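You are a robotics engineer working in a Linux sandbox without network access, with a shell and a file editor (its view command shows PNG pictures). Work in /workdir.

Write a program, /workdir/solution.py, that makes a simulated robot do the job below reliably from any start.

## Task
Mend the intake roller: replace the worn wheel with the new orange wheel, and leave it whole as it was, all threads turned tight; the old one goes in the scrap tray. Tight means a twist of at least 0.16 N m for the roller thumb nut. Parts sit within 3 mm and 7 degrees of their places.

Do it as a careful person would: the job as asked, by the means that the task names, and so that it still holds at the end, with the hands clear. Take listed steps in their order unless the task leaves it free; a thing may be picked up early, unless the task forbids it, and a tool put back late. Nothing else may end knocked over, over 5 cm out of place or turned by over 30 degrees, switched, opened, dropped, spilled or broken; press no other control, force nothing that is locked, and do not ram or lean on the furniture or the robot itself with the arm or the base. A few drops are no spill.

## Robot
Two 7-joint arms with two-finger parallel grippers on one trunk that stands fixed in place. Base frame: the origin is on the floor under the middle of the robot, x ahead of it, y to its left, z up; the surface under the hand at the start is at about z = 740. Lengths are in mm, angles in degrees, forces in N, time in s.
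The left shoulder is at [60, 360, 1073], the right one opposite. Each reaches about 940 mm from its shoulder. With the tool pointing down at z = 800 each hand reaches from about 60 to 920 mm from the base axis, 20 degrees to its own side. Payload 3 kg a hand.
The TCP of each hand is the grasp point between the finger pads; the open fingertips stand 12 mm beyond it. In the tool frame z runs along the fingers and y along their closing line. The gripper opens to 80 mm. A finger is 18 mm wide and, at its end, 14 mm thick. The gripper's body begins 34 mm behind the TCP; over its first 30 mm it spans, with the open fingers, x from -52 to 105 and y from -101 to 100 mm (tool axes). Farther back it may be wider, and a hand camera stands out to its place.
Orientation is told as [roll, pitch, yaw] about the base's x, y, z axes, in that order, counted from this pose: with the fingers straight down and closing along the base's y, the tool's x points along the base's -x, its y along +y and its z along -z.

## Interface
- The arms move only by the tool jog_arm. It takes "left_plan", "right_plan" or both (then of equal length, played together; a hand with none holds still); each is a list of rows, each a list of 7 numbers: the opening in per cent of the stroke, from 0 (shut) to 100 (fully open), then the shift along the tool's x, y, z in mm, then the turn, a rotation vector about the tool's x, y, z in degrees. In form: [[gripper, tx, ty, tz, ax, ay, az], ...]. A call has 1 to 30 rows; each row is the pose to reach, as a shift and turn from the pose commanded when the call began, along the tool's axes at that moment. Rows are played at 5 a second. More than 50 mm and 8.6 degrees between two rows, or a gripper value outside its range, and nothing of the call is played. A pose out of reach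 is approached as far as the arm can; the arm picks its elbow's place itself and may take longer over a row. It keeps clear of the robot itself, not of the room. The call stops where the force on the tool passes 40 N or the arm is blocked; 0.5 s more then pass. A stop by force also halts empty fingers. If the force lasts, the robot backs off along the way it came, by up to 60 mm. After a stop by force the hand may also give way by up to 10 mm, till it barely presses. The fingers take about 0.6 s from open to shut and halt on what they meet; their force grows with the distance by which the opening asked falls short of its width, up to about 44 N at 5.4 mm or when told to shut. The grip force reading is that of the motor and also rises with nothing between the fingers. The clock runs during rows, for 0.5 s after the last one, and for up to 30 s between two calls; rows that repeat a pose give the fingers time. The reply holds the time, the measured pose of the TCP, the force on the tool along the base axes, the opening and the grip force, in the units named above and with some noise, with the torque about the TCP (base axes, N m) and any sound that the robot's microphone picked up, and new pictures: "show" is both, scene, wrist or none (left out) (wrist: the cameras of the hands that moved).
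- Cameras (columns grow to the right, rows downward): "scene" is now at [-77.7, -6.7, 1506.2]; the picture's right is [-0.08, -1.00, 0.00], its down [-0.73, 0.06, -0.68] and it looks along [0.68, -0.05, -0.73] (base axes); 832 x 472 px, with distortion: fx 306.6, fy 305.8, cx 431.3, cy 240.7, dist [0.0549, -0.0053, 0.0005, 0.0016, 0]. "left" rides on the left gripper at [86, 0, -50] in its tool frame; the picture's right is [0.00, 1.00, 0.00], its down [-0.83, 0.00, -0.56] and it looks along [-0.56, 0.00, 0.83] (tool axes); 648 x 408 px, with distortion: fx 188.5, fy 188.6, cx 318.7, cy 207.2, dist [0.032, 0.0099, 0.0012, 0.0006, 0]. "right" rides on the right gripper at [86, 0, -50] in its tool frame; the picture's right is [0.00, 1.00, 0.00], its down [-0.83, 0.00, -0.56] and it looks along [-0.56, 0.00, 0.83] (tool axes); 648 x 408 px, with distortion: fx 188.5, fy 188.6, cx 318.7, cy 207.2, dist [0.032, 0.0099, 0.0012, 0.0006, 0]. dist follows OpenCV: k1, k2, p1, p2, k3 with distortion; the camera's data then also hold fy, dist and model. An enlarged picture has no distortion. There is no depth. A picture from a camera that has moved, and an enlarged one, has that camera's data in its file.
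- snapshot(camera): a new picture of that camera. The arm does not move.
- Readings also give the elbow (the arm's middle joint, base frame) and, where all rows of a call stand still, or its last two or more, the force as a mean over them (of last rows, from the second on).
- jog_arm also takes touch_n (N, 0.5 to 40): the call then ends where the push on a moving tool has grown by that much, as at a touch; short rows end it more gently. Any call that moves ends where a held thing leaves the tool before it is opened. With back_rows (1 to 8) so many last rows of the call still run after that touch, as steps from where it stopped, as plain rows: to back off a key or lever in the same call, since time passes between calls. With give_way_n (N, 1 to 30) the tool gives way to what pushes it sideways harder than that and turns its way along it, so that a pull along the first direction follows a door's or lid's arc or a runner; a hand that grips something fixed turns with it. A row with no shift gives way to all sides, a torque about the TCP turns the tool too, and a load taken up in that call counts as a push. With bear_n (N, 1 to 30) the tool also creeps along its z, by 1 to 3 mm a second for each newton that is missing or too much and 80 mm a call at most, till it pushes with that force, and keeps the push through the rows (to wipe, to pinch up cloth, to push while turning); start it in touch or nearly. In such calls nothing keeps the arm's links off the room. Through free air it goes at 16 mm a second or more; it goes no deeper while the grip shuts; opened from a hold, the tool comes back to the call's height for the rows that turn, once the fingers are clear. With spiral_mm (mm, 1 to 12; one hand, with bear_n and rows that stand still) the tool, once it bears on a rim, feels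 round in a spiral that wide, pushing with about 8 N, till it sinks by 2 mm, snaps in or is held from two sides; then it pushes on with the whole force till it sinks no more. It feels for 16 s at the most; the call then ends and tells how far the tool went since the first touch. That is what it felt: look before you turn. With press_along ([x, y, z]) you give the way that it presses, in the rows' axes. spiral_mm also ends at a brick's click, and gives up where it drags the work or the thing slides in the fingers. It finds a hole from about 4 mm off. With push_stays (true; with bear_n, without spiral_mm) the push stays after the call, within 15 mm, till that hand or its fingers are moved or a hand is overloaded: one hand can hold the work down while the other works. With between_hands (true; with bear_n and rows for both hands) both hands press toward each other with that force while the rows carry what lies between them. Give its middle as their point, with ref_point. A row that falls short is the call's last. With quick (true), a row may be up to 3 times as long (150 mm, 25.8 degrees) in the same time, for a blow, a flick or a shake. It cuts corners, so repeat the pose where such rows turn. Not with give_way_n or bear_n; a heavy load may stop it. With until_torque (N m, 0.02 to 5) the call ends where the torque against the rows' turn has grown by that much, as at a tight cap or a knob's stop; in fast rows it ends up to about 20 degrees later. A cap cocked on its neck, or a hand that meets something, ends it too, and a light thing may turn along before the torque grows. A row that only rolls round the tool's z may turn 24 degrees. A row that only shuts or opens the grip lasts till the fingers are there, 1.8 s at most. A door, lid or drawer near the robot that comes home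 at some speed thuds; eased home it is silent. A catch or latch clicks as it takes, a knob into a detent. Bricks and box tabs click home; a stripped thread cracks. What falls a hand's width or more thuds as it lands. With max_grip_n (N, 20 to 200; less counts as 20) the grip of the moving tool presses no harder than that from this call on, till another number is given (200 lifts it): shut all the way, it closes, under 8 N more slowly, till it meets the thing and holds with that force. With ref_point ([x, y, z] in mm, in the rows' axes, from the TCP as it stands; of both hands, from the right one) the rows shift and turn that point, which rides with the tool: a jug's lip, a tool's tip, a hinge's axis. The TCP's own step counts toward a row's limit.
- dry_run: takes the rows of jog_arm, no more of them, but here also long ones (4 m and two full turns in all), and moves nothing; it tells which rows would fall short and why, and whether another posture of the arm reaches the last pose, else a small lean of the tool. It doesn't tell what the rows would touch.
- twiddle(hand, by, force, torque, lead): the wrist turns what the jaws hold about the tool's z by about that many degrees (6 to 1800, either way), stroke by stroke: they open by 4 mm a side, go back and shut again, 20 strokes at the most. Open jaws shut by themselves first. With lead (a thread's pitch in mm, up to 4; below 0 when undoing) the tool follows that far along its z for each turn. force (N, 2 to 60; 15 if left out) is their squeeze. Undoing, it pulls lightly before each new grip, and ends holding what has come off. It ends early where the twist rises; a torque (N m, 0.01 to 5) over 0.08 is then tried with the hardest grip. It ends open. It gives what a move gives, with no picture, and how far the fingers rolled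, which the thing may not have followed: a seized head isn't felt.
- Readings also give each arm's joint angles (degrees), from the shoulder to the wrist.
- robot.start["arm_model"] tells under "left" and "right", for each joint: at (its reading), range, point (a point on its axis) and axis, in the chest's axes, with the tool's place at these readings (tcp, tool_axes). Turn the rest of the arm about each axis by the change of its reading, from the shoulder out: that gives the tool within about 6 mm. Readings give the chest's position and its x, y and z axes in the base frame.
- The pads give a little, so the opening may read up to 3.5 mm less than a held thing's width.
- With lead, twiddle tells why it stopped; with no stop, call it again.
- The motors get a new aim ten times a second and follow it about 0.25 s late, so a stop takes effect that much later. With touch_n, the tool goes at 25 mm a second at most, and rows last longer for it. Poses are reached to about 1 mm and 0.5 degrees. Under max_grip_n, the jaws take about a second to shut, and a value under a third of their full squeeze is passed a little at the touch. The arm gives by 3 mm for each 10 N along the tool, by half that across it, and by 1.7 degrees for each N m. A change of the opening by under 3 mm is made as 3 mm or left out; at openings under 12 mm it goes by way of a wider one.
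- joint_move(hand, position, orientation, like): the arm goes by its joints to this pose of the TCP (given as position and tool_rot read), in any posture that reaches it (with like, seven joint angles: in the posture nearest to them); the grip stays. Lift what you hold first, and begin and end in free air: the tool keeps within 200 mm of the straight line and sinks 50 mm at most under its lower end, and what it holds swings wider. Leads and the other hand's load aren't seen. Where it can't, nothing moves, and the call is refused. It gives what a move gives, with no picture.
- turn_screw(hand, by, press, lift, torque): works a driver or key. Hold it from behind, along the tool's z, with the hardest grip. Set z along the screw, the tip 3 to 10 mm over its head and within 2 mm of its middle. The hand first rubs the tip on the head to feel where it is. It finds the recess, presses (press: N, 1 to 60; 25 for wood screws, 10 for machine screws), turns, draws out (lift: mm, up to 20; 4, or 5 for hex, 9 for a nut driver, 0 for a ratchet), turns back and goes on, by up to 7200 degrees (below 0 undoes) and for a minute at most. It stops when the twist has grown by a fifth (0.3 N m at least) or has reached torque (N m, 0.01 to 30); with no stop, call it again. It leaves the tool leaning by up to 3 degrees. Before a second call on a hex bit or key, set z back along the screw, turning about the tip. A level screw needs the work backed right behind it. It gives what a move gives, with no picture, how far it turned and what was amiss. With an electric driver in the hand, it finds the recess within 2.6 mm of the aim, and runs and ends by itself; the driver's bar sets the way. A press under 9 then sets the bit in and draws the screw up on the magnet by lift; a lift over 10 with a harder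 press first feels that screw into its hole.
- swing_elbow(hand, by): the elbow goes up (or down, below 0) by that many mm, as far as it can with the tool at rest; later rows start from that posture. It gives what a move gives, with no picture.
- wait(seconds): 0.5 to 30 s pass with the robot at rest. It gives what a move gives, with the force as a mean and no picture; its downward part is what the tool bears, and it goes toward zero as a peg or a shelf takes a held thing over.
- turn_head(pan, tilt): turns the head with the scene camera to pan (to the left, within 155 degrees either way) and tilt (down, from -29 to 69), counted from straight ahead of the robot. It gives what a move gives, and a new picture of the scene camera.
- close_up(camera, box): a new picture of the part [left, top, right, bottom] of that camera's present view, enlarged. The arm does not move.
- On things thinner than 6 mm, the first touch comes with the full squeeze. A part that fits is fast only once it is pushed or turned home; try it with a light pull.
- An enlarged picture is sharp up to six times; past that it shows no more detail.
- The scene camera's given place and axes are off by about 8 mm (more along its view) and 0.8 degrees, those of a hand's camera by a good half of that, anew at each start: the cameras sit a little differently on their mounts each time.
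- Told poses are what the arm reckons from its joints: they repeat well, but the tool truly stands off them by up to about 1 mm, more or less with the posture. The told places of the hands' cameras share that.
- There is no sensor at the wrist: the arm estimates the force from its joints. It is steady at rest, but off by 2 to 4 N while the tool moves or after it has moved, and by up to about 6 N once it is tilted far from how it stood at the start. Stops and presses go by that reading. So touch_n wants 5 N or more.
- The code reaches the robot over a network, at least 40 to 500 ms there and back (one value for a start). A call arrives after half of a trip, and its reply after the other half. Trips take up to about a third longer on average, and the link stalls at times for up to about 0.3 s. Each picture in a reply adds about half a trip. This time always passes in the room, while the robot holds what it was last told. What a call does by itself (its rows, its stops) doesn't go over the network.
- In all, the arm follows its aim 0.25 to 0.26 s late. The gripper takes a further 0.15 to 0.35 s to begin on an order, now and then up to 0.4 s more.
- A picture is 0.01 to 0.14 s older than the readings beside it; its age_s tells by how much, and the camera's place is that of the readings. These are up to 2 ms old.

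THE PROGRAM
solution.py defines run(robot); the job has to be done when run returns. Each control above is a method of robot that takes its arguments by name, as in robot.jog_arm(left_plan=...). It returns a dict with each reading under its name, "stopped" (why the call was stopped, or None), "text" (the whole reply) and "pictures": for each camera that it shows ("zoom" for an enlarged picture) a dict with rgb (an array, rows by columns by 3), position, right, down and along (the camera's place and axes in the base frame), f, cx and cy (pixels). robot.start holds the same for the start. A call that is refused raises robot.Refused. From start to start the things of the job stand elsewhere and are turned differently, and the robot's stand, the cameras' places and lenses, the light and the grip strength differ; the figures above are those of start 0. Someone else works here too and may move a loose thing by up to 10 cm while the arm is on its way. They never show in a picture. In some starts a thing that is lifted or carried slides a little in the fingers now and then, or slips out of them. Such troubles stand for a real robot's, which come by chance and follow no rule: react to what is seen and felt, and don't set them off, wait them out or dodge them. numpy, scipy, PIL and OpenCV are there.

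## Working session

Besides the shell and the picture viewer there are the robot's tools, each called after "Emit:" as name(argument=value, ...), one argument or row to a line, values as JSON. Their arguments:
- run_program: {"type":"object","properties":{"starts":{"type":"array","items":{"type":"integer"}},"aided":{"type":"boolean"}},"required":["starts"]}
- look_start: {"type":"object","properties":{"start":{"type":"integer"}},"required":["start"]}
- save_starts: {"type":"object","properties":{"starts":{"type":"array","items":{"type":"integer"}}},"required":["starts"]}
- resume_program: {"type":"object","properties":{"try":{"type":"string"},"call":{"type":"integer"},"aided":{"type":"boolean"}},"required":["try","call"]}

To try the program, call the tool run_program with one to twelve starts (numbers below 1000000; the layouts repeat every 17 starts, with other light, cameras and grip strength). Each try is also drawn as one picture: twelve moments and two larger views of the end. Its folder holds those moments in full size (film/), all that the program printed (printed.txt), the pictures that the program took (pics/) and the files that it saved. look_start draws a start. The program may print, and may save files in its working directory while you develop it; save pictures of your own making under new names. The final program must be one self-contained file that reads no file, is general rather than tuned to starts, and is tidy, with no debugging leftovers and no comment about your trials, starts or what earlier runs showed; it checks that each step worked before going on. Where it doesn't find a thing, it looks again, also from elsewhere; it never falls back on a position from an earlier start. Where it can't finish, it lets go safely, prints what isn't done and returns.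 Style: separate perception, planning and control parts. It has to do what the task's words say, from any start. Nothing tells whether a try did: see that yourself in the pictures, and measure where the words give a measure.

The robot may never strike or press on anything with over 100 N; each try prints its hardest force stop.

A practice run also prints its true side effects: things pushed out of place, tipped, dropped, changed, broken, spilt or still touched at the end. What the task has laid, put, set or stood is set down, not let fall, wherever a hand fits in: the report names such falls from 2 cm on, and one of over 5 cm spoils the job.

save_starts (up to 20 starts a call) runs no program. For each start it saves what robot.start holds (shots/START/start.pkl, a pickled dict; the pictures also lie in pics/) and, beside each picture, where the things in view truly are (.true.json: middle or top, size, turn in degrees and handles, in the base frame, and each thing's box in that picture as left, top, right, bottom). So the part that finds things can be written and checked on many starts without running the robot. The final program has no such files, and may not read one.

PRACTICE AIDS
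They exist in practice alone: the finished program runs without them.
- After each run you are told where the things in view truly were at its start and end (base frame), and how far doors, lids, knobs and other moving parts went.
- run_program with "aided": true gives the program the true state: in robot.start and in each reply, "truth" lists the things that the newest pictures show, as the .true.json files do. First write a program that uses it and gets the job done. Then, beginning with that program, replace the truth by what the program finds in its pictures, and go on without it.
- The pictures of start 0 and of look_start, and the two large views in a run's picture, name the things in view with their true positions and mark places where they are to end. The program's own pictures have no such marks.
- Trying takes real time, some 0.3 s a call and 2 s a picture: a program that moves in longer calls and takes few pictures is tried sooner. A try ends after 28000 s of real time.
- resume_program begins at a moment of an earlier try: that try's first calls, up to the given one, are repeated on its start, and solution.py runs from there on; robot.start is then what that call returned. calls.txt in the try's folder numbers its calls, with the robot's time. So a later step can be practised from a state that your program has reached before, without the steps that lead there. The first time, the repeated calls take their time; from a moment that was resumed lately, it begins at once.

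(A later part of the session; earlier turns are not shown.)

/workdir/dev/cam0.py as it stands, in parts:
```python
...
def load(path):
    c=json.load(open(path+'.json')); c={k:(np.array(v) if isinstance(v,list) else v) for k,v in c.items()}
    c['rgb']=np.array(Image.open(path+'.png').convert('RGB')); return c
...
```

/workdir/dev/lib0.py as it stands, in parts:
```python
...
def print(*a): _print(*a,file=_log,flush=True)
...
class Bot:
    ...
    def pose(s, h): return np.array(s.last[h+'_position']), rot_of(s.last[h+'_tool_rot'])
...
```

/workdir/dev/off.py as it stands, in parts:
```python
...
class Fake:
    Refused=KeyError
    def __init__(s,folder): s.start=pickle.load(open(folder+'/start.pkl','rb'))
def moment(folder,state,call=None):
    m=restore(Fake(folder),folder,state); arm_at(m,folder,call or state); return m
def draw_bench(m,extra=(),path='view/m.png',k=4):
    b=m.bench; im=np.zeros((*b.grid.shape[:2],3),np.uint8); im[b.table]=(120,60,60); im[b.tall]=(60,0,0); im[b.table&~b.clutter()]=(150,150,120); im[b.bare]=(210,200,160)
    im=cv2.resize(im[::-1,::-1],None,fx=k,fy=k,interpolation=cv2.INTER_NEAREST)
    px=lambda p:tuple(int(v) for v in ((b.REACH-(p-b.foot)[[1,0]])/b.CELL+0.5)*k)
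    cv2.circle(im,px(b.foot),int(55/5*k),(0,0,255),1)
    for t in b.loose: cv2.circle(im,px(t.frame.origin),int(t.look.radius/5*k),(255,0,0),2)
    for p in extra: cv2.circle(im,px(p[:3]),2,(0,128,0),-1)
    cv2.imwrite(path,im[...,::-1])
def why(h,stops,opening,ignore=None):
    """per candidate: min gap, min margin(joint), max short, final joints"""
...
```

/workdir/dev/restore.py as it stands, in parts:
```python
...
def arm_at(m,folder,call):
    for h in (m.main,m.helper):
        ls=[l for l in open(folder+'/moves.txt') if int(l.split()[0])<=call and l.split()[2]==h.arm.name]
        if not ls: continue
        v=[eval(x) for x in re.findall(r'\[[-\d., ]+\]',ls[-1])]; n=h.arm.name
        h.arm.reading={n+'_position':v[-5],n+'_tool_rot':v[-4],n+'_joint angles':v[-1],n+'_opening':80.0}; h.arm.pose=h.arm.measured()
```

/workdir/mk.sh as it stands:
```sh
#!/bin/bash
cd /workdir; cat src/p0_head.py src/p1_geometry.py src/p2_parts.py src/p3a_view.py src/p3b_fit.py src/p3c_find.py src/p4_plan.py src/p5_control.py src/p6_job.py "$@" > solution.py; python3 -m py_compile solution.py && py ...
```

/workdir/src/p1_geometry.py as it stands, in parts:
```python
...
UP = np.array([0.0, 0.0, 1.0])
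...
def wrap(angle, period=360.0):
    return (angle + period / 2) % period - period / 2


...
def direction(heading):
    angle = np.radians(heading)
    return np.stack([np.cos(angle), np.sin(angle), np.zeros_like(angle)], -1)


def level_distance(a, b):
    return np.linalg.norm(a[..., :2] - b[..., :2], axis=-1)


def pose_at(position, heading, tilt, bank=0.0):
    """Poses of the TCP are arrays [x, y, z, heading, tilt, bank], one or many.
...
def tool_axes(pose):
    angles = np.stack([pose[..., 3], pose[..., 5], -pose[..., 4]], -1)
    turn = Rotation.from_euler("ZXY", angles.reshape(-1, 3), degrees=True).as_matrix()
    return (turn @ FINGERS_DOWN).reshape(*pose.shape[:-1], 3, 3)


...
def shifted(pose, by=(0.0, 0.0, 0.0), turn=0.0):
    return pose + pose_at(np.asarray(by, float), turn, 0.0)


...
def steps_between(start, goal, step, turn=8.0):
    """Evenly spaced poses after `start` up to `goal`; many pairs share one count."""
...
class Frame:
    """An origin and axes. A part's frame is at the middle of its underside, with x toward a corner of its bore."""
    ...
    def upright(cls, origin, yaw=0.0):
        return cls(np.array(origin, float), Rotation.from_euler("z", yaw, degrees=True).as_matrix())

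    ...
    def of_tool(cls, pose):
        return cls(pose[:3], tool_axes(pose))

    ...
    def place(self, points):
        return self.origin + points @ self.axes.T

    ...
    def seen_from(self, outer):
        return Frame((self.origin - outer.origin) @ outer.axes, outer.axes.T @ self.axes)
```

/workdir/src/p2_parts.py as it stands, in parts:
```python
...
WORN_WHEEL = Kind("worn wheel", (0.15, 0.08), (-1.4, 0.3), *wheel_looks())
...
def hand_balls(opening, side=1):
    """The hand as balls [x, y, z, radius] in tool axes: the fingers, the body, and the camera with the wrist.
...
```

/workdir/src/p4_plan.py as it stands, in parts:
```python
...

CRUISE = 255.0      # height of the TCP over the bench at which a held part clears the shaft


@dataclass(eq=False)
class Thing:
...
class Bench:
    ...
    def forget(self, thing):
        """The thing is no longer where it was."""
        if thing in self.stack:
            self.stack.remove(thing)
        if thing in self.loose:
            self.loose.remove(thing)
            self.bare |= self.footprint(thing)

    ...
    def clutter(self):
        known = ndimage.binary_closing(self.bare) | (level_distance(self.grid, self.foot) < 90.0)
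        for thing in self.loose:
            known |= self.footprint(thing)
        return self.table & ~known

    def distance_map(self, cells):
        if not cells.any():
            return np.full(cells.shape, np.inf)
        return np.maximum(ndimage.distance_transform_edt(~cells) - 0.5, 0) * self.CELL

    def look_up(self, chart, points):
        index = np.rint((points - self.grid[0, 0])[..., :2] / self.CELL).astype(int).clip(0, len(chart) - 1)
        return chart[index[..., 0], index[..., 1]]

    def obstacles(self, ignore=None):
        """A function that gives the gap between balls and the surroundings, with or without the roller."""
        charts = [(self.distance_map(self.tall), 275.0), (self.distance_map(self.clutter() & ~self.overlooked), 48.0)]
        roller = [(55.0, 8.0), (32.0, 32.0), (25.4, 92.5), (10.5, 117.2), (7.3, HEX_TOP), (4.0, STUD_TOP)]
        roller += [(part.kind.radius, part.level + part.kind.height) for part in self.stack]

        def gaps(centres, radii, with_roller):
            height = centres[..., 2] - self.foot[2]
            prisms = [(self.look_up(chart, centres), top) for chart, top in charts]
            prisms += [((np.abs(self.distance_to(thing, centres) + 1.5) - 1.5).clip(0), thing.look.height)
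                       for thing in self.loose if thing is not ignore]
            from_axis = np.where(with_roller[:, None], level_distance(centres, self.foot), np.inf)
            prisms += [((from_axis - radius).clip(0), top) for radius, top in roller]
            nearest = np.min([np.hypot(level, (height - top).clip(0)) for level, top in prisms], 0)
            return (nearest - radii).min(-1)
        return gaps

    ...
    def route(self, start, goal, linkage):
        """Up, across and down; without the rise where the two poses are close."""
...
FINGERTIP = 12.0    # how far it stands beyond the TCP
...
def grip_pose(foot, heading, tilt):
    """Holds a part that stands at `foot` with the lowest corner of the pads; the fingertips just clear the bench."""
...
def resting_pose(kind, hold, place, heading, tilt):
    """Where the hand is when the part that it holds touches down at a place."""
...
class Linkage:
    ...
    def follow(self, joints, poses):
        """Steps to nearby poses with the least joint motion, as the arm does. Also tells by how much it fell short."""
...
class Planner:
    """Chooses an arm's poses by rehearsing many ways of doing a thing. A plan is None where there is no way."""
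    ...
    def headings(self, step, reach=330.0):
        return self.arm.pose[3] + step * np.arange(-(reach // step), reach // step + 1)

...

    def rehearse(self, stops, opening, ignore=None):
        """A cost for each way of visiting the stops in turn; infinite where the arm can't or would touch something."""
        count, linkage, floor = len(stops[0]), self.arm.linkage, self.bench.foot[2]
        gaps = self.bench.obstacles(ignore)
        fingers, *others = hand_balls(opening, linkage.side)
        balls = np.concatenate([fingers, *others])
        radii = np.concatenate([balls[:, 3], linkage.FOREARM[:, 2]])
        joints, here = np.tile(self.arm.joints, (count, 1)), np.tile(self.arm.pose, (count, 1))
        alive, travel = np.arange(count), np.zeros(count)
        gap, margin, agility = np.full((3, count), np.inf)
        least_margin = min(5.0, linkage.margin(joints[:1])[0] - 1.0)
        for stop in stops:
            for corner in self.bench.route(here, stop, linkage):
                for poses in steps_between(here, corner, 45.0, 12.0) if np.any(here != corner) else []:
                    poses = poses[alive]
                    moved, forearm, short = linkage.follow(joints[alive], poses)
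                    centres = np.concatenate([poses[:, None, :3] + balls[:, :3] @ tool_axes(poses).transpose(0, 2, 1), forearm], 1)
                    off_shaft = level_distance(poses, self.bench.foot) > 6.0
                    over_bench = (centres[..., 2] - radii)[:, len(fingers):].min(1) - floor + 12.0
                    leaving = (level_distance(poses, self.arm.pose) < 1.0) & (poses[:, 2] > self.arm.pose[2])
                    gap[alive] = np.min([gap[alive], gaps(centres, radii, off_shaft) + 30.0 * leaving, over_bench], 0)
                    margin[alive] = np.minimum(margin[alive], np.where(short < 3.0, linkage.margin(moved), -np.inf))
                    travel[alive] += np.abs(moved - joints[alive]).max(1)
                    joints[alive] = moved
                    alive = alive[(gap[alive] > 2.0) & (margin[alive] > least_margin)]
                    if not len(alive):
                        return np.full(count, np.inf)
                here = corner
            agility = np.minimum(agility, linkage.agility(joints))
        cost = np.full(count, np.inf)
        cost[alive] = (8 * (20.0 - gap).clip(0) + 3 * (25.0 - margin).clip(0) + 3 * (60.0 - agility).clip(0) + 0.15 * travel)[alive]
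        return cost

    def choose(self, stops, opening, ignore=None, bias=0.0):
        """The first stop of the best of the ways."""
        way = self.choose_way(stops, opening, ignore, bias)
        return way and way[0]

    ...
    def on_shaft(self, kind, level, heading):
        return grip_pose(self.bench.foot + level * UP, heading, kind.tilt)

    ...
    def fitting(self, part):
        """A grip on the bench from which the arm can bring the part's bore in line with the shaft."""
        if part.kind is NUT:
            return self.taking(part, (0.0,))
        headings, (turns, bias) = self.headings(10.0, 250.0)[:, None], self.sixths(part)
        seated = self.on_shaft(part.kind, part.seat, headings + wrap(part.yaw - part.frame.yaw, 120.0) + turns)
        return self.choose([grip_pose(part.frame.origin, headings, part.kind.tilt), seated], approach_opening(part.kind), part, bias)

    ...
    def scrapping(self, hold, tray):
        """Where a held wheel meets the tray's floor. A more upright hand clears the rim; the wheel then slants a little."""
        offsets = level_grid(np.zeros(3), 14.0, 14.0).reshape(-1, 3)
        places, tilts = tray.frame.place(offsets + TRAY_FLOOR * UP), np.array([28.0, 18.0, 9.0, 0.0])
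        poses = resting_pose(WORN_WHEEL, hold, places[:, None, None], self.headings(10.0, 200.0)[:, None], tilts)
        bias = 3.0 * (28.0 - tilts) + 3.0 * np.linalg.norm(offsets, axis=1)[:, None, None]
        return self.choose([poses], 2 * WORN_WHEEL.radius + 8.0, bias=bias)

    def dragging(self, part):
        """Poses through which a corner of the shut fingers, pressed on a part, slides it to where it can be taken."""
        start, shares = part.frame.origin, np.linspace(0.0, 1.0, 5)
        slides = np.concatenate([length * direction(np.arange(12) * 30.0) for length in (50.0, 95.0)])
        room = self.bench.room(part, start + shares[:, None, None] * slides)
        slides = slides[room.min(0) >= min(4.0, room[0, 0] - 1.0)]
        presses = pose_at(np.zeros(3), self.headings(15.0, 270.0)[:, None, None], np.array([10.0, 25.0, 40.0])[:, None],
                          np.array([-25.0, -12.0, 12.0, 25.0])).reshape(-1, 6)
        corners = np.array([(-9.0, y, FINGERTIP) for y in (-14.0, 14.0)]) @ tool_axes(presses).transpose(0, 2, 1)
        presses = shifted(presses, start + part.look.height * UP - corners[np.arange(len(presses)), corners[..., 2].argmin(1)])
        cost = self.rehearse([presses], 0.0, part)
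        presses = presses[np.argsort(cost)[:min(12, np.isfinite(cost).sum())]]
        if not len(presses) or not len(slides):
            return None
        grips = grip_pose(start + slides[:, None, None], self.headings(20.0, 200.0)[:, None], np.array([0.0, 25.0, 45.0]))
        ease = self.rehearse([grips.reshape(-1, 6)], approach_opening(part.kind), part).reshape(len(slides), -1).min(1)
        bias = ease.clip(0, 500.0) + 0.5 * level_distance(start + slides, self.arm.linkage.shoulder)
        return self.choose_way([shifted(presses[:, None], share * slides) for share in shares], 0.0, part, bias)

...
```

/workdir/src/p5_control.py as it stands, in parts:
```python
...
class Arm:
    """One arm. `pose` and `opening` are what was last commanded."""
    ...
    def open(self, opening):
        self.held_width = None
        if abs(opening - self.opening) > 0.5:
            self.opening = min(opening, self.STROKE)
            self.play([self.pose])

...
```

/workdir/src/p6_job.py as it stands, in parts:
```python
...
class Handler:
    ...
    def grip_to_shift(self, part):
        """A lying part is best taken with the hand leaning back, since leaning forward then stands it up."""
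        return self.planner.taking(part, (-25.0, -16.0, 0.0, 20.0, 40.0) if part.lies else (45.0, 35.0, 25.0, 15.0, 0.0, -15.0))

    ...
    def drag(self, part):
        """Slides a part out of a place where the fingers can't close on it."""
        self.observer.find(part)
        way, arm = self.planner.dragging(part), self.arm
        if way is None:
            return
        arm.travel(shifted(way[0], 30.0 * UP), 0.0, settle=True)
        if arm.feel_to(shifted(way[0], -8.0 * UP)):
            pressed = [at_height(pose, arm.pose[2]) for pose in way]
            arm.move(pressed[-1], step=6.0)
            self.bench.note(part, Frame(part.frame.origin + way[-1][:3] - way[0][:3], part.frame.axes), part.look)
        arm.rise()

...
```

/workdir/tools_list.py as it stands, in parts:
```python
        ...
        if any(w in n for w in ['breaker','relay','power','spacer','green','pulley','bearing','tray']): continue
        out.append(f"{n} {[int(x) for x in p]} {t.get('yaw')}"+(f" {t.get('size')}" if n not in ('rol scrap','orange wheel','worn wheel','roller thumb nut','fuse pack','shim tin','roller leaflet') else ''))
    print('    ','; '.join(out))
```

```bash
cd /workdir && python3 - <<'E'
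exec(open('/workdir/dev/off.py').read())
m=moment('runs/027_start2',167,179); h=m.main; part=m.parts[0]; m.bench.forget(part)
grip=h.planner.on_shaft(part.kind,part.level,h.arm.pose[3]); hold=Frame.upright(m.bench.foot+part.level*UP).seen_from(Frame.of_tool(grip))
print(h.arm.pose,h.arm.joints)
pl=m.tray.frame.place(np.array([-10,-10,4.]))
poses=resting_pose(WORN_WHEEL,hold,pl,h.arm.pose[3]+wrap(np.array([-90,-70,-55,-40,-25,-10.,30,60])-h.arm.pose[3])[:,None],np.array([18.,8.,0.]))
why(h,[poses],58.8)
draw_bench(m)
E
```

```text
[ 704.5 -230.   997.2  330.9   44.9   -0.2] [-12.  17.  28. 117. -77.  37. -76.]
[ 783. -295.  772.  270.   18.    0.] gap -19 margin 39(j2) short 0 agil 74 cost inf [ -6.  60.  21.  74. -44.  59. -58.]
[ 783. -297.  775.  270.    8.    0.] gap -20 margin 41(j2) short 0 agil 77 cost inf [-11.  58.  23.  77. -35.  53. -65.]
[ 783. -298.  776.  270.    0.    0.] gap -12 margin 41(j2) short 0 agil 78 cost inf [-14.  58.  25.  79. -28.  49. -71.]
[ 784. -295.  772.  290.   18.    0.] gap -7 margin 42(j2) short 0 agil 82 cost inf [ -9.  57.  22.  80. -49.  50. -73.]
[ 785. -297.  775.  290.    8.    0.] gap -13 margin 41(j2) short 0 agil 80 cost inf [-12.  58.  25.  79. -38.  49. -83.]
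[ 785. -298.  776.  290.    0.    0.] gap -13 margin 40(j2) short 0 agil 77 cost inf [-15.  59.  27.  78. -30.  50. -90.]
[ 785. -295.  772.  305.   18.    0.] gap -20 margin 43(j2) short 0 agil 84 cost inf [-10.  56.  22.  84. -52.  44. -85.]
[ 786. -296.  775.  305.    8.    0.] gap -7 margin 42(j2) short 0 agil 81 cost inf [-14.  57.  26.  81. -40.  47. -96.]
[ 787. -297.  776.  305.    0.    0.] gap -13 margin 39(j2) short 0 agil 76 cost inf [ -16.   60.   28.   77.  -32.   51. -104.]
[ 786. -294.  772.  320.   18.    0.] gap -26 margin 44(j2) short 0 agil 82 cost inf [-13.  55.  23.  87. -54.  38. -98.]
[ 787. -295.  775.  320.    8.    0.] gap -1 margin 42(j2) short 0 agil 83 cost inf [ -15.   57.   27.   82.  -41.   45. -111.]
[ 788. -296.  776.  320.    0.    0.] gap -13 margin 39(j2) short 0 agil 76 cost inf [ -17.   60.   30.   77.  -33.   52. -119.]
[ 787. -293.  772.  335.   18.    0.] gap -22 margin 44(j2) short 0 agil 78 cost inf [ -15.   55.   24.   89.  -54.   32. -113.]
[ 788. -294.  775.  335.    8.    0.] gap -6 margin 41(j2) short 0 agil 83 cost inf [ -17.   58.   29.   83.  -42.   43. -126.]
[ 789. -294.  776.  335.    0.    0.] gap -16 margin 38(j2) short 0 agil 76 cost inf [ -18.   61.   31.   76.  -35.   52. -133.]
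[ 787. -292.  772.  350.   18.    0.] gap -11 margin 44(j2) short 0 agil 74 cost inf [ -18.   55.   26.   91.  -54.   28. -130.]
[ 788. -293.  775.  350.    8.    0.] gap -12 margin 41(j2) short 0 agil 83 cost inf [ -19.   58.   31.   84.  -43.   41. -141.]
[ 790. -293.  776.  350.    0.    0.] gap -19 margin 37(j2) short 0 agil 75 cost inf [ -18.   62.   33.   76.  -37.   53. -147.]
[ 786. -290.  772.  390.   18.    0.] gap -11 margin 22(j7) short 0 agil 78 cost inf [ -29.   61.   38.   90.  -48.   28. -181.]
[ 788. -289.  775.  390.    8.    0.] gap -11 margin 21(j7) short 0 agil 83 cost inf [ -25.   62.   38.   83.  -45.   43. -183.]
[ 789. -288.  776.  390.    0.    0.] gap -12 margin 21(j7) short 0 agil 76 cost inf [ -21.   64.   38.   75.  -43.   55. -184.]
[ 785. -288.  772.  420.   18.    0.] gap -11 margin -8(j7) short 1 agil 84 cost inf [ -37.   70.   50.   86.  -49.   40. -216.]
[ 786. -287.  775.  420.    8.    0.] gap -11 margin -7(j7) short 1 agil 82 cost inf [ -30.   67.   47.   81.  -49.   49. -213.]
[ 786. -286.  776.  420.    0.    0.] gap -11 margin -7(j7) short 1 agil 77 cost inf [ -25.   67.   44.   76.  -49.   57. -212.]
```

View /workdir/runs/027_start2/film.png

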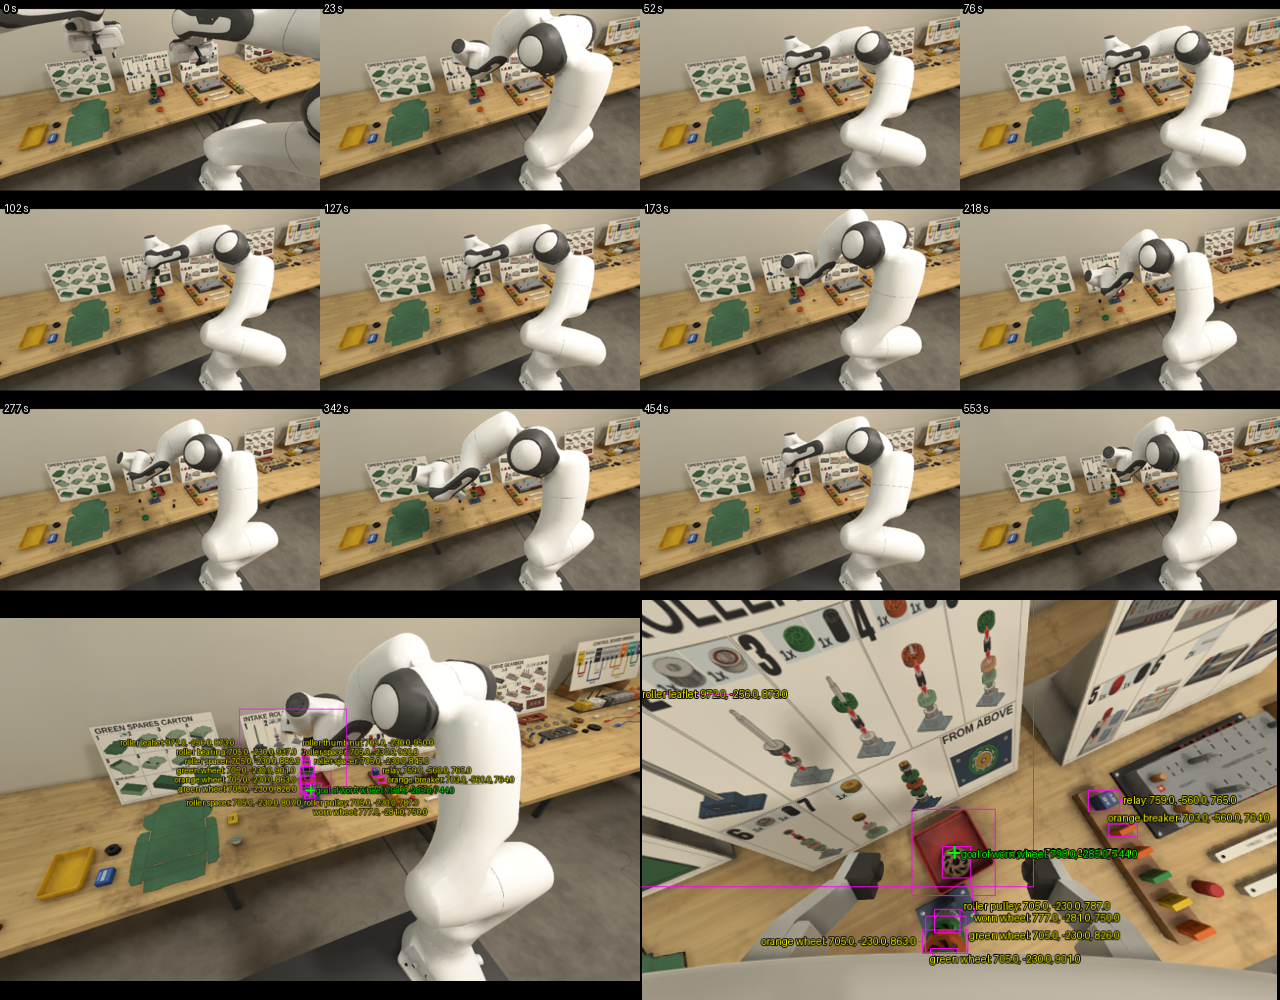

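```bash
cd /workdir && python3 - <<'E'
exec(open('/workdir/dev/off.py').read())
import json
seen={}
for f in sorted(glob.glob('shots/*/*.true.json')+glob.glob('shots/*/pics/*.true.json'))[:60]:
    d=json.load(open(f)); d=d if isinstance(d,list) else d.get('things',d)
    for t in d:
        if (t.get('centre') or t.get('top'))[2]>775 and 'roller' not in t['name'].replace('roller leaflet','') and 'wheel' not in t['name']: seen.setdefault(t['name'],{k:v for k,v in t.items() if k not in('box','name')})
for k,v in seen.items(): print(k,v)
for fo,st in (('runs/027_start2',167),('runs/027_start9',216),('runs/027_start14',37)):
    m=moment(fo,st); b=m.bench; s=pickle.load(open(fo+'/start.pkl','rb'))
    row=b.tall[:,120]; print(fo,b.foot,'tall from',b.grid[row.argmax(),120,0],[t['centre'] for t in s['truth'] if t['name']=='roller leaflet'])
E
```

```text
power hub leaflet {'centre': [744.0, -560.0, 873.0], 'size': [420.0, 193.0, 265.0], 'yaw': -90.0, 'tilt': 0, 'foot_top_z': [740.0, 1005.0]}
roller leaflet {'centre': [780.0, 31.0, 873.0], 'size': [420.0, 193.0, 265.0], 'yaw': -98.0, 'tilt': 0, 'foot_top_z': [740.0, 1005.0]}
runs/027_start2 [ 705.3 -231.2  741.7] tall from 880.3025814409369 []
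runs/027_start9 [755.2  19.1 740. ] tall from 955.2319183597318 []
runs/027_start14 [ 705.7 -130.1  740.9] tall from 920.7296390771671 []
```

```bash
cd /workdir && python3 - <<'E'
p='src/p4_plan.py'; s=open(p).read()
s=s.replace('''        charts = [(self.distance_map(self.tall), 275.0), (self.distance_map(self.clutter() & ~self.overlooked), 48.0)]
''','''        from_tall = self.distance_map(self.tall) - self.distance_map(~self.tall)
        from_clutter = self.distance_map(self.clutter() & ~self.overlooked)
''')
s=s.replace('''            prisms = [(self.look_up(chart, centres), top) for chart, top in charts]
''','''            leaning_back = (height - CLUTTER_TOP).clip(0) / LEAFLET_SLOPE
            prisms = [((self.look_up(from_tall, centres) + leaning_back).clip(0), LEAFLET_TOP),
                      (self.look_up(from_clutter, centres), CLUTTER_TOP)]
''')
s=s.replace('''CRUISE = 255.0      # height of the TCP over the bench at which a held part clears the shaft
''','''CRUISE = 255.0      # height of the TCP over the bench at which a held part clears the shaft
CLUTTER_TOP = 48.0  # bounds for what is not part of the job: small things, and leaflets that lean back
LEAFLET_TOP, LEAFLET_SLOPE = 275.0, 2.2
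''')
open(p,'w').write(s)
E
cat >> dev/off.py <<'E'
def verbose():
    f=Planner.rehearse
    def g(self,stops,*a,**k):
        t=time.time(); c=f(self,stops,*a,**k); print('   ',np.isfinite(c).sum(),len(c),c.min().round(0),f'{time.time()-t:.1f}s'); return c
    Planner.rehearse=g
E
python3 - <<'E'
exec(open('/workdir/dev/off.py').read()); verbose()
m=moment('runs/027_start2',167,179); h=m.main; part=m.parts[0]; m.bench.forget(part)
grip=h.planner.on_shaft(part.kind,part.level,h.arm.pose[3]); hold=Frame.upright(m.bench.foot+part.level*UP).seen_from(Frame.of_tool(grip))
print(h.planner.scrapping(hold,m.tray))
for fo,st,c in (('runs/027_start9',216,219),('runs/026_start8',198,201),('runs/026_start4',200,203),('runs/027_start16',199,202)):
  try: m=moment(fo,st,c)
  except FileNotFoundError: print(sorted(int(f.split('state')[1][:-4]) for f in glob.glob(fo+'/state*'))); continue
  h=m.main; print(fo,h.arm.pose,h.arm.joints)
  print(h.planner.fitting(m.new_wheel),h.grip_to_shift(m.new_wheel)); w=h.planner.dragging(m.new_wheel); print(w and (w[0],w[-1]))
E
```

```text
    4 1476 122.0 2.0s
[ 810.5 -280.   772.5  370.9   18.     0. ]
runs/027_start9 [852.2  38.2 995.5 286.3  45.    0. ] [ 12.  54.   7.  56.  41.  50. 100.]
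    0 357 inf 0.2s
    0 330 inf 0.2s
None None
    0 444 inf 0.2s
None
runs/026_start8 [ 839.2 -118.5  996.7  337.6   44.7   -0.3] [ -3.  46.  35.  77. -79.  50. -93.]
    0 357 inf 0.4s
    0 330 inf 0.3s
None None
    2 444 179.0 0.5s
    16 1197 10.0 1.0s
    11 38 179.0 0.1s
(array([ 841.4, -111.8,  773.1,  367.6,   25. ,   25. ]), array([ 841.4, -206.8,  773.1,  367.6,   25. ,   25. ]))
runs/026_start4 [ 768.8 -128.9  996.1  312.7   44.8    0.1] [  1.  39.  34.  85. -72.  69. -71.]
    5 357 109.0 0.5s
    18 330 15.0 0.5s
[ 768.5 -130.   757.6   72.7   45.     0. ] [ 771.7 -128.4  756.7  372.7   15.     0. ]
    52 444 8.0 0.6s
    154 1008 6.0 1.2s
    111 192 9.0 0.3s
(array([ 780.3, -123.5,  769.8,  327.7,   10. ,   12. ]), array([ 732.8, -205.8,  769.8,  327.7,   10. ,   12. ]))
runs/027_start16 [699.7 -71.4 997.1 349.4  44.9   0.4] [-10.  27.  41. 108. -84.  39. -81.]
    12 357 87.0 0.6s
    28 330 30.0 0.5s
[699.4 -71.7 757.8 119.4  45.    0. ] [698.7 -70.6 758.  129.4  35.    0. ]
    58 444 10.0 0.7s
    140 1008 8.0 1.2s
    103 192 11.0 0.5s
(array([705.1, -63.3, 772. , 364.4,  10. ,  25. ]), array([ 657.6, -145.6,  772. ,  364.4,   10. ,   25. ]))
```

```bash
cd /workdir && python3 - <<'E'
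exec(open('/workdir/dev/off.py').read()); verbose()
m=moment('runs/027_start9',216,219); part=m.new_wheel
for call in (219,216,233):
  arm_at(m,'runs/027_start9',call); h=m.main; P=h.planner; print(call,h.arm.pose,h.arm.joints)
  presses = pose_at(np.zeros(3), P.headings(15.0, 330.0)[:, None, None], np.array([10.0, 25.0, 40.0,55.])[:, None], np.array([-40,-25.0, -12.0, 12.0, 25.0,40])).reshape(-1, 6)
  corners = np.array([(-9.0, y, FINGERTIP) for y in (-14.0, 14.0)]) @ tool_axes(presses).transpose(0, 2, 1)
  presses = shifted(presses, part.frame.origin + 12.7 * UP - corners[np.arange(len(presses)), corners[..., 2].argmin(1)])
  for off in ((0,0,0),(0,15,0),(-11,11,0)):
    c=P.rehearse([shifted(presses,off)],0.,part); i=np.argsort(c)[:4]; print(off,[(*presses[k,3:].round().astype(int).tolist(),int(min(c[k],999))) for k in i])
E
```

```text
219 [852.2  38.2 995.5 286.3  45.    0. ] [ 12.  54.   7.  56.  41.  50. 100.]
    0 1080 inf 0.5s
(0, 0, 0) [(-44, 10, -40, 999), (-44, 10, -25, 999), (-44, 10, -12, 999), (-44, 10, 12, 999)]
    3 1080 169.0 0.5s
(0, 15, 0) [(286, 55, 12, 169), (256, 10, 25, 193), (286, 55, -12, 272), (601, 40, 25, 999)]
    3 1080 162.0 0.5s
(-11, 11, 0) [(271, 40, 25, 161), (286, 55, 12, 169), (271, 40, 12, 203), (601, 40, 25, 999)]
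216 [775.8 184.3 995.8 266.5  27.9   0. ] [ 6. 37.  2. 77. 29. 65. 81.]
    0 1080 inf 0.8s
(0, 0, 0) [(-64, 10, -40, 999), (-64, 10, -25, 999), (-64, 10, -12, 999), (-64, 10, 12, 999)]
    4 1080 172.0 0.8s
(0, 15, 0) [(266, 25, 25, 172), (252, 10, 25, 199), (-18, 25, -25, 234), (282, 55, 12, 238)]
    1 1080 163.0 0.8s
(-11, 11, 0) [(282, 55, 12, 162), (582, 40, 25, 999), (582, 40, 40, 999), (582, 55, -40, 999)]
233 [ 329.9  478.8 1199.6  196.3   -0.1    0.2] [ -4. -49. -12. 141.  -9.  88.   3.]
    1 1080 274.0 1.5s
(0, 0, 0) [(31, 10, -25, 274), (511, 40, 25, 999), (511, 40, 40, 999), (511, 55, -40, 999)]
    5 1080 178.0 1.5s
(0, 15, 0) [(-14, 25, -25, 177), (286, 55, 12, 180), (256, 10, 25, 203), (286, 55, -12, 288)]
    3 1080 159.0 1.5s
(-11, 11, 0) [(271, 40, 25, 158), (286, 55, 12, 165), (271, 40, 12, 219), (511, 40, 25, 999)]
```

```bash
cd /workdir && python3 - <<'E'
exec(open('/workdir/dev/off.py').read())
for fo,st,calls in (('runs/027_start9',216,(219,216,233)),('runs/026_start8',198,(201,))):
 m=moment(fo,st); part=m.new_wheel
 for call in calls:
  arm_at(m,fo,call); h=m.main; P=h.planner; print(call,h.arm.pose,h.arm.joints)
  presses = pose_at(np.zeros(3), P.headings(15.0, 330.0)[:, None, None], np.array([10.0, 25.0, 40.0,55.])[:, None], np.array([-30,-17.0, -4.0, 4.0, 17.0,30])).reshape(-1, 6)
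  corners = np.array([(-9.0, y, FINGERTIP) for y in (-54.0, 54.0)]) @ tool_axes(presses).transpose(0, 2, 1)
  presses = shifted(presses, part.frame.origin + 12.7 * UP - corners[np.arange(len(presses)), corners[..., 2].argmin(1)])
  for off in ((0,0,0),(0,15*h.arm.linkage.side,0)):
    c=P.rehearse([shifted(presses,off)],80.,part); i=np.argsort(c)[:5]; print(off,np.isfinite(c).sum(),[(*presses[k,3:].round().astype(int).tolist(),int(min(c[k],999))) for k in i])
E
```

```text
219 [852.2  38.2 995.5 286.3  45.    0. ] [ 12.  54.   7.  56.  41.  50. 100.]
(0, 0, 0) 2 [(301, 55, 17, 212), (316, 55, 4, 234), (601, 40, 17, 999), (601, 40, 30, 999), (601, 55, -30, 999)]
(0, np.float64(15.0), 0) 5 [(301, 55, 17, 145), (286, 40, 30, 184), (301, 40, 17, 224), (301, 55, 30, 249), (301, 55, 4, 271)]
216 [775.8 184.3 995.8 266.5  27.9   0. ] [ 6. 37.  2. 77. 29. 65. 81.]
(0, 0, 0) 2 [(296, 55, 17, 203), (312, 55, 4, 207), (582, 40, 17, 999), (582, 40, 30, 999), (582, 55, -30, 999)]
(0, np.float64(15.0), 0) 5 [(282, 40, 30, 162), (296, 55, 17, 165), (296, 40, 17, 214), (-34, 40, 4, 216), (312, 55, 17, 220)]
233 [ 329.9  478.8 1199.6  196.3   -0.1    0.2] [ -4. -49. -12. 141.  -9.  88.   3.]
(0, 0, 0) 2 [(301, 55, 17, 230), (316, 55, 4, 246), (511, 40, 17, 999), (511, 40, 30, 999), (511, 55, -30, 999)]
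(0, np.float64(15.0), 0) 5 [(301, 55, 17, 161), (286, 40, 30, 217), (301, 40, 17, 227), (301, 55, 30, 249), (301, 55, 4, 289)]
201 [ 839.2 -118.5  996.7  337.6   44.7   -0.3] [ -3.  46.  35.  77. -79.  50. -93.]
(0, 0, 0) 5 [(383, 25, -4, 136), (368, 25, -4, 150), (398, 40, -4, 151), (413, 40, -17, 213), (323, 40, -30, 241)]
(0, np.float64(-15.0), 0) 8 [(383, 25, -4, 37), (368, 25, -4, 76), (398, 25, -17, 79), (398, 40, -4, 91), (413, 40, -17, 136)]
```

```bash
cd /workdir && python3 - <<'E'
exec(open('/workdir/dev/off.py').read())
m=moment('runs/027_start9',216,233); part=m.new_wheel; h=m.main; P=h.planner; L=h.arm.linkage; b=m.bench
presses = pose_at(np.zeros(3), np.array([-45.,-30,-15,0,15])[:, None, None], np.array([15.0, 28.0, 40.0])[:, None], np.array([4.0, 17.])).reshape(-1, 6)
corners = np.array([(-9.0, y, FINGERTIP) for y in (-54.0, 54.0)]) @ tool_axes(presses).transpose(0, 2, 1)
presses = shifted(presses, part.frame.origin + 12.7 * UP+[0,15,0] - corners[np.arange(len(presses)), corners[..., 2].argmin(1)])
gaps=b.obstacles(part); balls=np.concatenate(hand_balls(80.,L.side)); radii=np.concatenate([balls[:,3],L.FOREARM[:,2]])
J=np.tile(h.arm.joints,(len(presses),1)); here=np.tile(h.arm.pose,(len(presses),1))
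for c in b.route(here,presses,L):
    for poses in steps_between(here,c,30.,8.): J,fa,s=L.follow(J,poses)
    here=c
cen=np.concatenate([poses[:,None,:3]+balls[:,:3]@tool_axes(poses).transpose(0,2,1),fa],1); cost=P.rehearse([presses],80.,part)
for k in range(len(presses)):
    g=gaps(cen[k][:,None],radii[:,None],np.ones(len(radii),bool)); i=g.argmin()
    print(presses[k].round(),f'gap {g[i]:.0f}',balls[i] if i<len(balls) else f'forearm{i-len(balls)}',cen[k,i].round(),f'short {s[k]:.0f} j4 {J[k,3]:.0f} j7 {J[k,6]:.0f} cost {cost[k]:.0f}')
E
```

```text
[894.  86. 770. -45.  15.   4.] gap 11 forearm3 [714.  68. 983.] short 43 j4 35 j7 -209 cost inf
[890.  82. 782. -45.  15.  17.] gap -6 [-20.  91. -90.  11.] [782.  34. 833.] short 12 j4 15 j7 -205 cost inf
[891.  88. 771. -45.  28.   4.] gap 15 [-15.  91. -67.  11.] [793.  53. 817.] short 3 j4 29 j7 -214 cost inf
[888.  84. 783. -45.  28.  17.] gap -2 [-20.  91. -90.  11.] [769.  51. 823.] short 0 j4 48 j7 -201 cost inf
[889.  90. 771. -45.  40.   4.] gap 15 [ 15.  91. -67.  11.] [800.  46. 826.] short 0 j4 50 j7 -217 cost inf
[885.  87. 783. -45.  40.  17.] gap -7 [ 20.  91. -90.  11.] [777.  38. 834.] short 0 j4 56 j7 -202 cost inf
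[884.  96. 770. -30.  15.   4.] gap 9 forearm3 [712.  69. 971.] short 32 j4 20 j7 -192 cost inf
[881.  91. 782. -30.  15.  17.] gap -3 [-20.  91. -90.  11.] [789.  16. 833.] short 9 j4 39 j7 -183 cost inf
[881.  97. 771. -30.  28.   4.] gap -0 [-20.  91. -90.  11.] [781.  44. 835.] short 0 j4 49 j7 -190 cost inf
[878.  92. 783. -30.  28.  17.] gap -11 [-20.  91. -90.  11.] [773.  29. 823.] short 0 j4 54 j7 -176 cost inf
[878.  99. 771. -30.  40.   4.] gap -0 [-20.  91. -90.  11.] [767.  53. 821.] short 0 j4 59 j7 -185 cost inf
[875.  94. 783. -30.  40.  17.] gap -11 [-20.  91. -90.  11.] [760.  41. 810.] short 0 j4 61 j7 -165 cost inf
[872. 102. 770. -15.  15.   4.] gap 6 forearm3 [706.  67. 942.] short 5 j4 24 j7 -175 cost inf
[870.  97. 782. -15.  15.  17.] gap -4 [   0.    0. -207.   62.] [803.  54. 973.] short 12 j4 23 j7 -169 cost inf
[868. 103. 771. -15.  28.   4.] gap -5 [-20.  91. -90.  11.] [786.  26. 835.] short 0 j4 57 j7 -165 cost inf
[867.  98. 783. -15.  28.  17.] gap -18 [ -14.   72. -128.   26.] [771.  20. 863.] short 0 j4 56 j7 -154 cost inf
[865. 104. 771. -15.  40.   4.] gap -11 [-20.  91. -90.  11.] [770.  31. 821.] short 0 j4 65 j7 -148 cost inf
[864.  98. 783. -15.  40.  17.] gap -23 [ -14.   72. -128.   26.] [750.  31. 847.] short 0 j4 64 j7 -135 cost inf
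[858. 105. 770.   0.  15.   4.] gap 9 [ -3. -47.   5.   8.] [856. 153. 768.] short 0 j4 37 j7 -156 cost 282
[858. 100. 782.   0.  15.  17.] gap -9 [   0.    0. -207.   62.] [805.  42. 973.] short 115 j4 28 j7 -155 cost inf
[855. 105. 771.   0.  28.   4.] gap -5 [ -14.   72. -128.   26.] [782.  26. 872.] short 0 j4 61 j7 -142 cost inf
[855. 100. 783.   0.  28.  17.] gap -39 [   0.    0. -207.   62.] [758.  46. 957.] short 0 j4 55 j7 -138 cost inf
[852. 105. 771.   0.  40.   4.] gap -26 [ -14.   72. -128.   26.] [759.  27. 855.] short 0 j4 68 j7 -118 cost inf
[852. 100. 783.   0.  40.  17.] gap -26 [ -14.   40. -128.   32.] [759.  36. 856.] short 0 j4 65 j7 -118 cost inf
[844. 105. 770.  15.  15.   4.] gap -4 [ -3. -47.   5.   8.] [830. 150. 768.] short 0 j4 44 j7 -138 cost inf
[846. 100. 782.  15.  15.  17.] gap -9 [   0.    0. -207.   62.] [809.  30. 973.] short 138 j4 36 j7 -141 cost inf
[841. 104. 771.  15.  28.   4.] gap -19 [   0.    0. -207.   62.] [750.  67. 954.] short 0 j4 62 j7 -122 cost inf
[842.  99. 783.  15.  28.  17.] gap -58 [   0.    0. -207.   62.] [762.  22. 957.] short 0 j4 48 j7 -125 cost inf
[838. 103. 771.  15.  40.   4.] gap -26 [ -14.   40. -128.   32.] [760.  35. 857.] short 0 j4 68 j7 -99 cost inf
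[839.  98. 783.  15.  40.  17.] gap -45 [   0.    0. -170.   56.] [744.  33. 907.] short 0 j4 61 j7 -108 cost inf
```

```bash
cd /workdir && python3 - <<'E'
p='src/p4_plan.py'; s=open(p).read()
a=s.index("    def dragging(self, part):"); b=s.index("        cost = self.rehearse([presses], 0.0, part)")
s=s[:a]+'''    def dragging(self, part):
        """Poses through which the corner of an open finger, pressed on a part, slides it to where it can be taken."""
        start, shares, opening = part.frame.origin, np.linspace(0.0, 1.0, 5), self.arm.STROKE
        slides = np.concatenate([length * direction(np.arange(12) * 30.0) for length in (50.0, 95.0)])
        room = self.bench.room(part, start + shares[:, None, None] * slides)
        slides = slides[room.min(0) >= min(4.0, room[0, 0] - 1.0)]
        slants = pose_at(np.zeros(3), self.headings(10.0)[:, None, None], np.arange(10.0, 56.0, 11.0)[:, None],
                         np.array([-30.0, -17.0, -4.0, 4.0, 17.0, 30.0])).reshape(-1, 6)
        corners = np.column_stack([np.full(len(slants), -9.0), np.sign(slants[:, 5]) * (opening / 2 + 14.0), np.full(len(slants), FINGERTIP)])
        spots = start + part.look.height * UP + max(part.kind.radius - 9.0, 0.0) * direction(np.arange(6) * 60.0)
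        presses = shifted(slants[:, None], spots - (tool_axes(slants) @ corners[..., None]).transpose(0, 2, 1)).reshape(-1, 6)
'''+s[b:]
s=s.replace("cost = self.rehearse([presses], 0.0, part)","cost = self.rehearse([presses], opening, part)")
s=s.replace("for share in shares], 0.0, part, bias)","for share in shares], opening, part, bias)")
s=s.replace("np.argsort(cost)[:min(12, np.isfinite(cost).sum())]","np.argsort(cost)[:min(24, np.isfinite(cost).sum())]")
# static prefilter
a=s.index("    def rehearse(self"); b=s.index("    def choose(self, stops")
s=s[:a]+'''    def rehearse(self, stops, opening, ignore=None):
        """A cost for each way of visiting the stops in turn; infinite where the arm can't or would touch something."""
        count, linkage, floor = len(stops[0]), self.arm.linkage, self.bench.foot[2]
        gaps = self.bench.obstacles(ignore)
        fingers, *others = hand_balls(opening, linkage.side)
        balls = np.concatenate([fingers, *others])

        def clearance(poses, forearm):
            centres = np.concatenate([poses[:, None, :3] + balls[:, :3] @ tool_axes(poses).transpose(0, 2, 1), forearm], 1)
            radii = np.append(balls[:, 3], linkage.FOREARM[:forearm.shape[1], 2])
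            over_bench = (centres[..., 2] - radii)[:, len(fingers):].min(1) - floor + 12.0
            leaving = (level_distance(poses, self.arm.pose) < 1.0) & (poses[:, 2] > self.arm.pose[2])
            return np.minimum(gaps(centres, radii, level_distance(poses, self.bench.foot) > 6.0) + 30.0 * leaving, over_bench)

        joints, here = np.tile(self.arm.joints, (count, 1)), np.tile(self.arm.pose, (count, 1))
        alive, travel = np.flatnonzero(clearance(stops[0], np.zeros((count, 0, 3))) > 2.0), np.zeros(count)
        gap, margin, agility = np.full((3, count), np.inf)
        least_margin = min(5.0, linkage.margin(joints[:1])[0] - 1.0)
        for stop in stops:
            for corner in self.bench.route(here, stop, linkage):
                for poses in steps_between(here, corner, 45.0, 12.0) if np.any(here != corner) else []:
                    if not len(alive):
                        return np.full(count, np.inf)
                    moved, forearm, short = linkage.follow(joints[alive], poses[alive])
                    gap[alive] = np.minimum(gap[alive], clearance(poses[alive], forearm))
                    margin[alive] = np.minimum(margin[alive], np.where(short < 3.0, linkage.margin(moved), -np.inf))
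                    travel[alive] += np.abs(moved - joints[alive]).max(1)
                    joints[alive] = moved
                    alive = alive[(gap[alive] > 2.0) & (margin[alive] > least_margin)]
                here = corner
            agility = np.minimum(agility, linkage.agility(joints))
        cost = np.full(count, np.inf)
        cost[alive] = (8 * (20.0 - gap).clip(0) + 3 * (25.0 - margin).clip(0) + 3 * (60.0 - agility).clip(0) + 0.15 * travel)[alive]
        return cost

'''+s[b:]
open(p,'w').write(s)
p='src/p6_job.py'; s=open(p).read()
s=s.replace("arm.travel(shifted(way[0], 30.0 * UP), 0.0, settle=True)","arm.travel(shifted(way[0], 30.0 * UP), Arm.STROKE, settle=True)")
open(p,'w').write(s)
E
python3 - <<'E'
exec(open('/workdir/dev/off.py').read()); verbose()
p=pose_at(np.zeros(3),30.,20.,17.); print((tool_axes(p)@[0,54,0]))
for fo,st,calls in (('runs/027_start9',216,(219,216,233)),('runs/026_start8',198,(201,198))):
 m=moment(fo,st); part=m.new_wheel
 for call in calls:
  arm_at(m,fo,call); w=m.main.planner.dragging(part); print(w and (w[0],w[-1]))
E
```

```text
[ 25.8 -44.7 -15.8]
    23 12060 127.0 1.9s
    0 756 inf 0.1s
    8 276 194.0 0.3s
(array([886. ,  74.1, 782.8, 296.3,  43. ,  17. ]), array([861. , 117.4, 782.8, 296.3,  43. ,  17. ]))
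    32 12060 126.0 2.5s
    0 756 inf 0.1s
    21 288 194.0 0.7s
(array([885.9,  74.3, 782.8, 296.5,  43. ,  17. ]), array([860.9, 117.6, 782.8, 296.5,  43. ,  17. ]))
    34 12060 141.0 4.5s
    0 756 inf 0.2s
    23 288 207.0 0.6s
(array([886. ,  74.1, 782.8, 296.3,  43. ,  17. ]), array([861. , 117.4, 782.8, 296.3,  43. ,  17. ]))
    72 12060 15.0 7.2s
    16 1197 10.0 0.5s
    141 456 16.0 1.0s
(array([ 864.6, -182.8,  772.6,  377.6,   32. ,   -4. ]), array([ 864.6, -277.8,  772.6,  377.6,   32. ,   -4. ]))
    118 12060 15.0 8.7s
    15 1197 14.0 0.5s
    160 456 16.0 1.0s
(array([ 864.6, -182.8,  772.6,  377.5,   32. ,   -4. ]), array([ 864.6, -277.8,  772.6,  377.5,   32. ,   -4. ]))
```

```bash
cd /workdir && python3 - <<'E'
exec(open('/workdir/dev/off.py').read())
m=moment('runs/027_start9',216,219); part=m.new_wheel; P=m.main.planner; b=m.bench
xs=np.arange(900,759,-15.); ys=np.arange(170,-110,-15.)
print('    ',' '.join(f'{y:4.0f}' for y in ys))
for x in xs:
    pl=np.array([(x,y,740.) for y in ys]); room=b.room(part,pl)
    g=grip_pose(pl[:,None,None],P.headings(10.,330.)[:,None],np.array([15.,25,35,45]))
    c=P.rehearse([g.reshape(-1,6)],70.8,part).reshape(len(ys),-1).min(1)
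    print(f'{x:4.0f}',' '.join('   #' if r<0 else f'{v:4.0f}' if np.isfinite(v) else '   .' for v,r in zip(c,room)))
print([(t.kind.name,t.frame.origin[:2].round()) for t in b.loose])
E
```

```text
      170  155  140  125  110   95   80   65   50   35   20    5  -10  -25  -40  -55  -70  -85 -100
 900  237  254    .    .    .    .    .    .    .    .    .    .    .    .    .    .    .    .    .
 885    .    .    .    .    .    .  260    .    .    .    .    .    .    .    .    .    .    .    .
 870    #    #    .    .    .    .    .    .    .    .    .    .    .    .    .    .    .    .    .
 855    #    #    .  278    .    .  295    .    .    .    .    .    .    .    .    .    .    .    .
 840    #    #    #    .  164  220    .    .    .    .    .    .    .    .    .    .    .    .    .
 825    #    #    #    #  189  165    .    .    #    #    #    #    #    .    .    .    .    .    .
 810    #    #    #    #    #  164    .    #    #    #    #    #    #    #    .    .    .    .    .
 795    #    #    #    #    #  149    #    #    #    #    #    #    #    #    #    .    .    .    .
 780    #    #    #    #    #    #    #    #    #    #    #    #    #    #    #    #    .    .    .
 765    #    #    #    #    #    #    #    #    #    #    #    #    #    #    #    #    .    .    .
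[('orange wheel', array([852.,  38.])), ('thumb nut', array([666., -71.])), ('bearing', array([637.,  78.])), ('spacer', array([637., 169.])), ('green wheel', array([ 666., -191.])), ('spacer', array([606., -41.])), ('scrap tray', array([777., 184.])), ('worn wheel', array([778., 185.]))]
```

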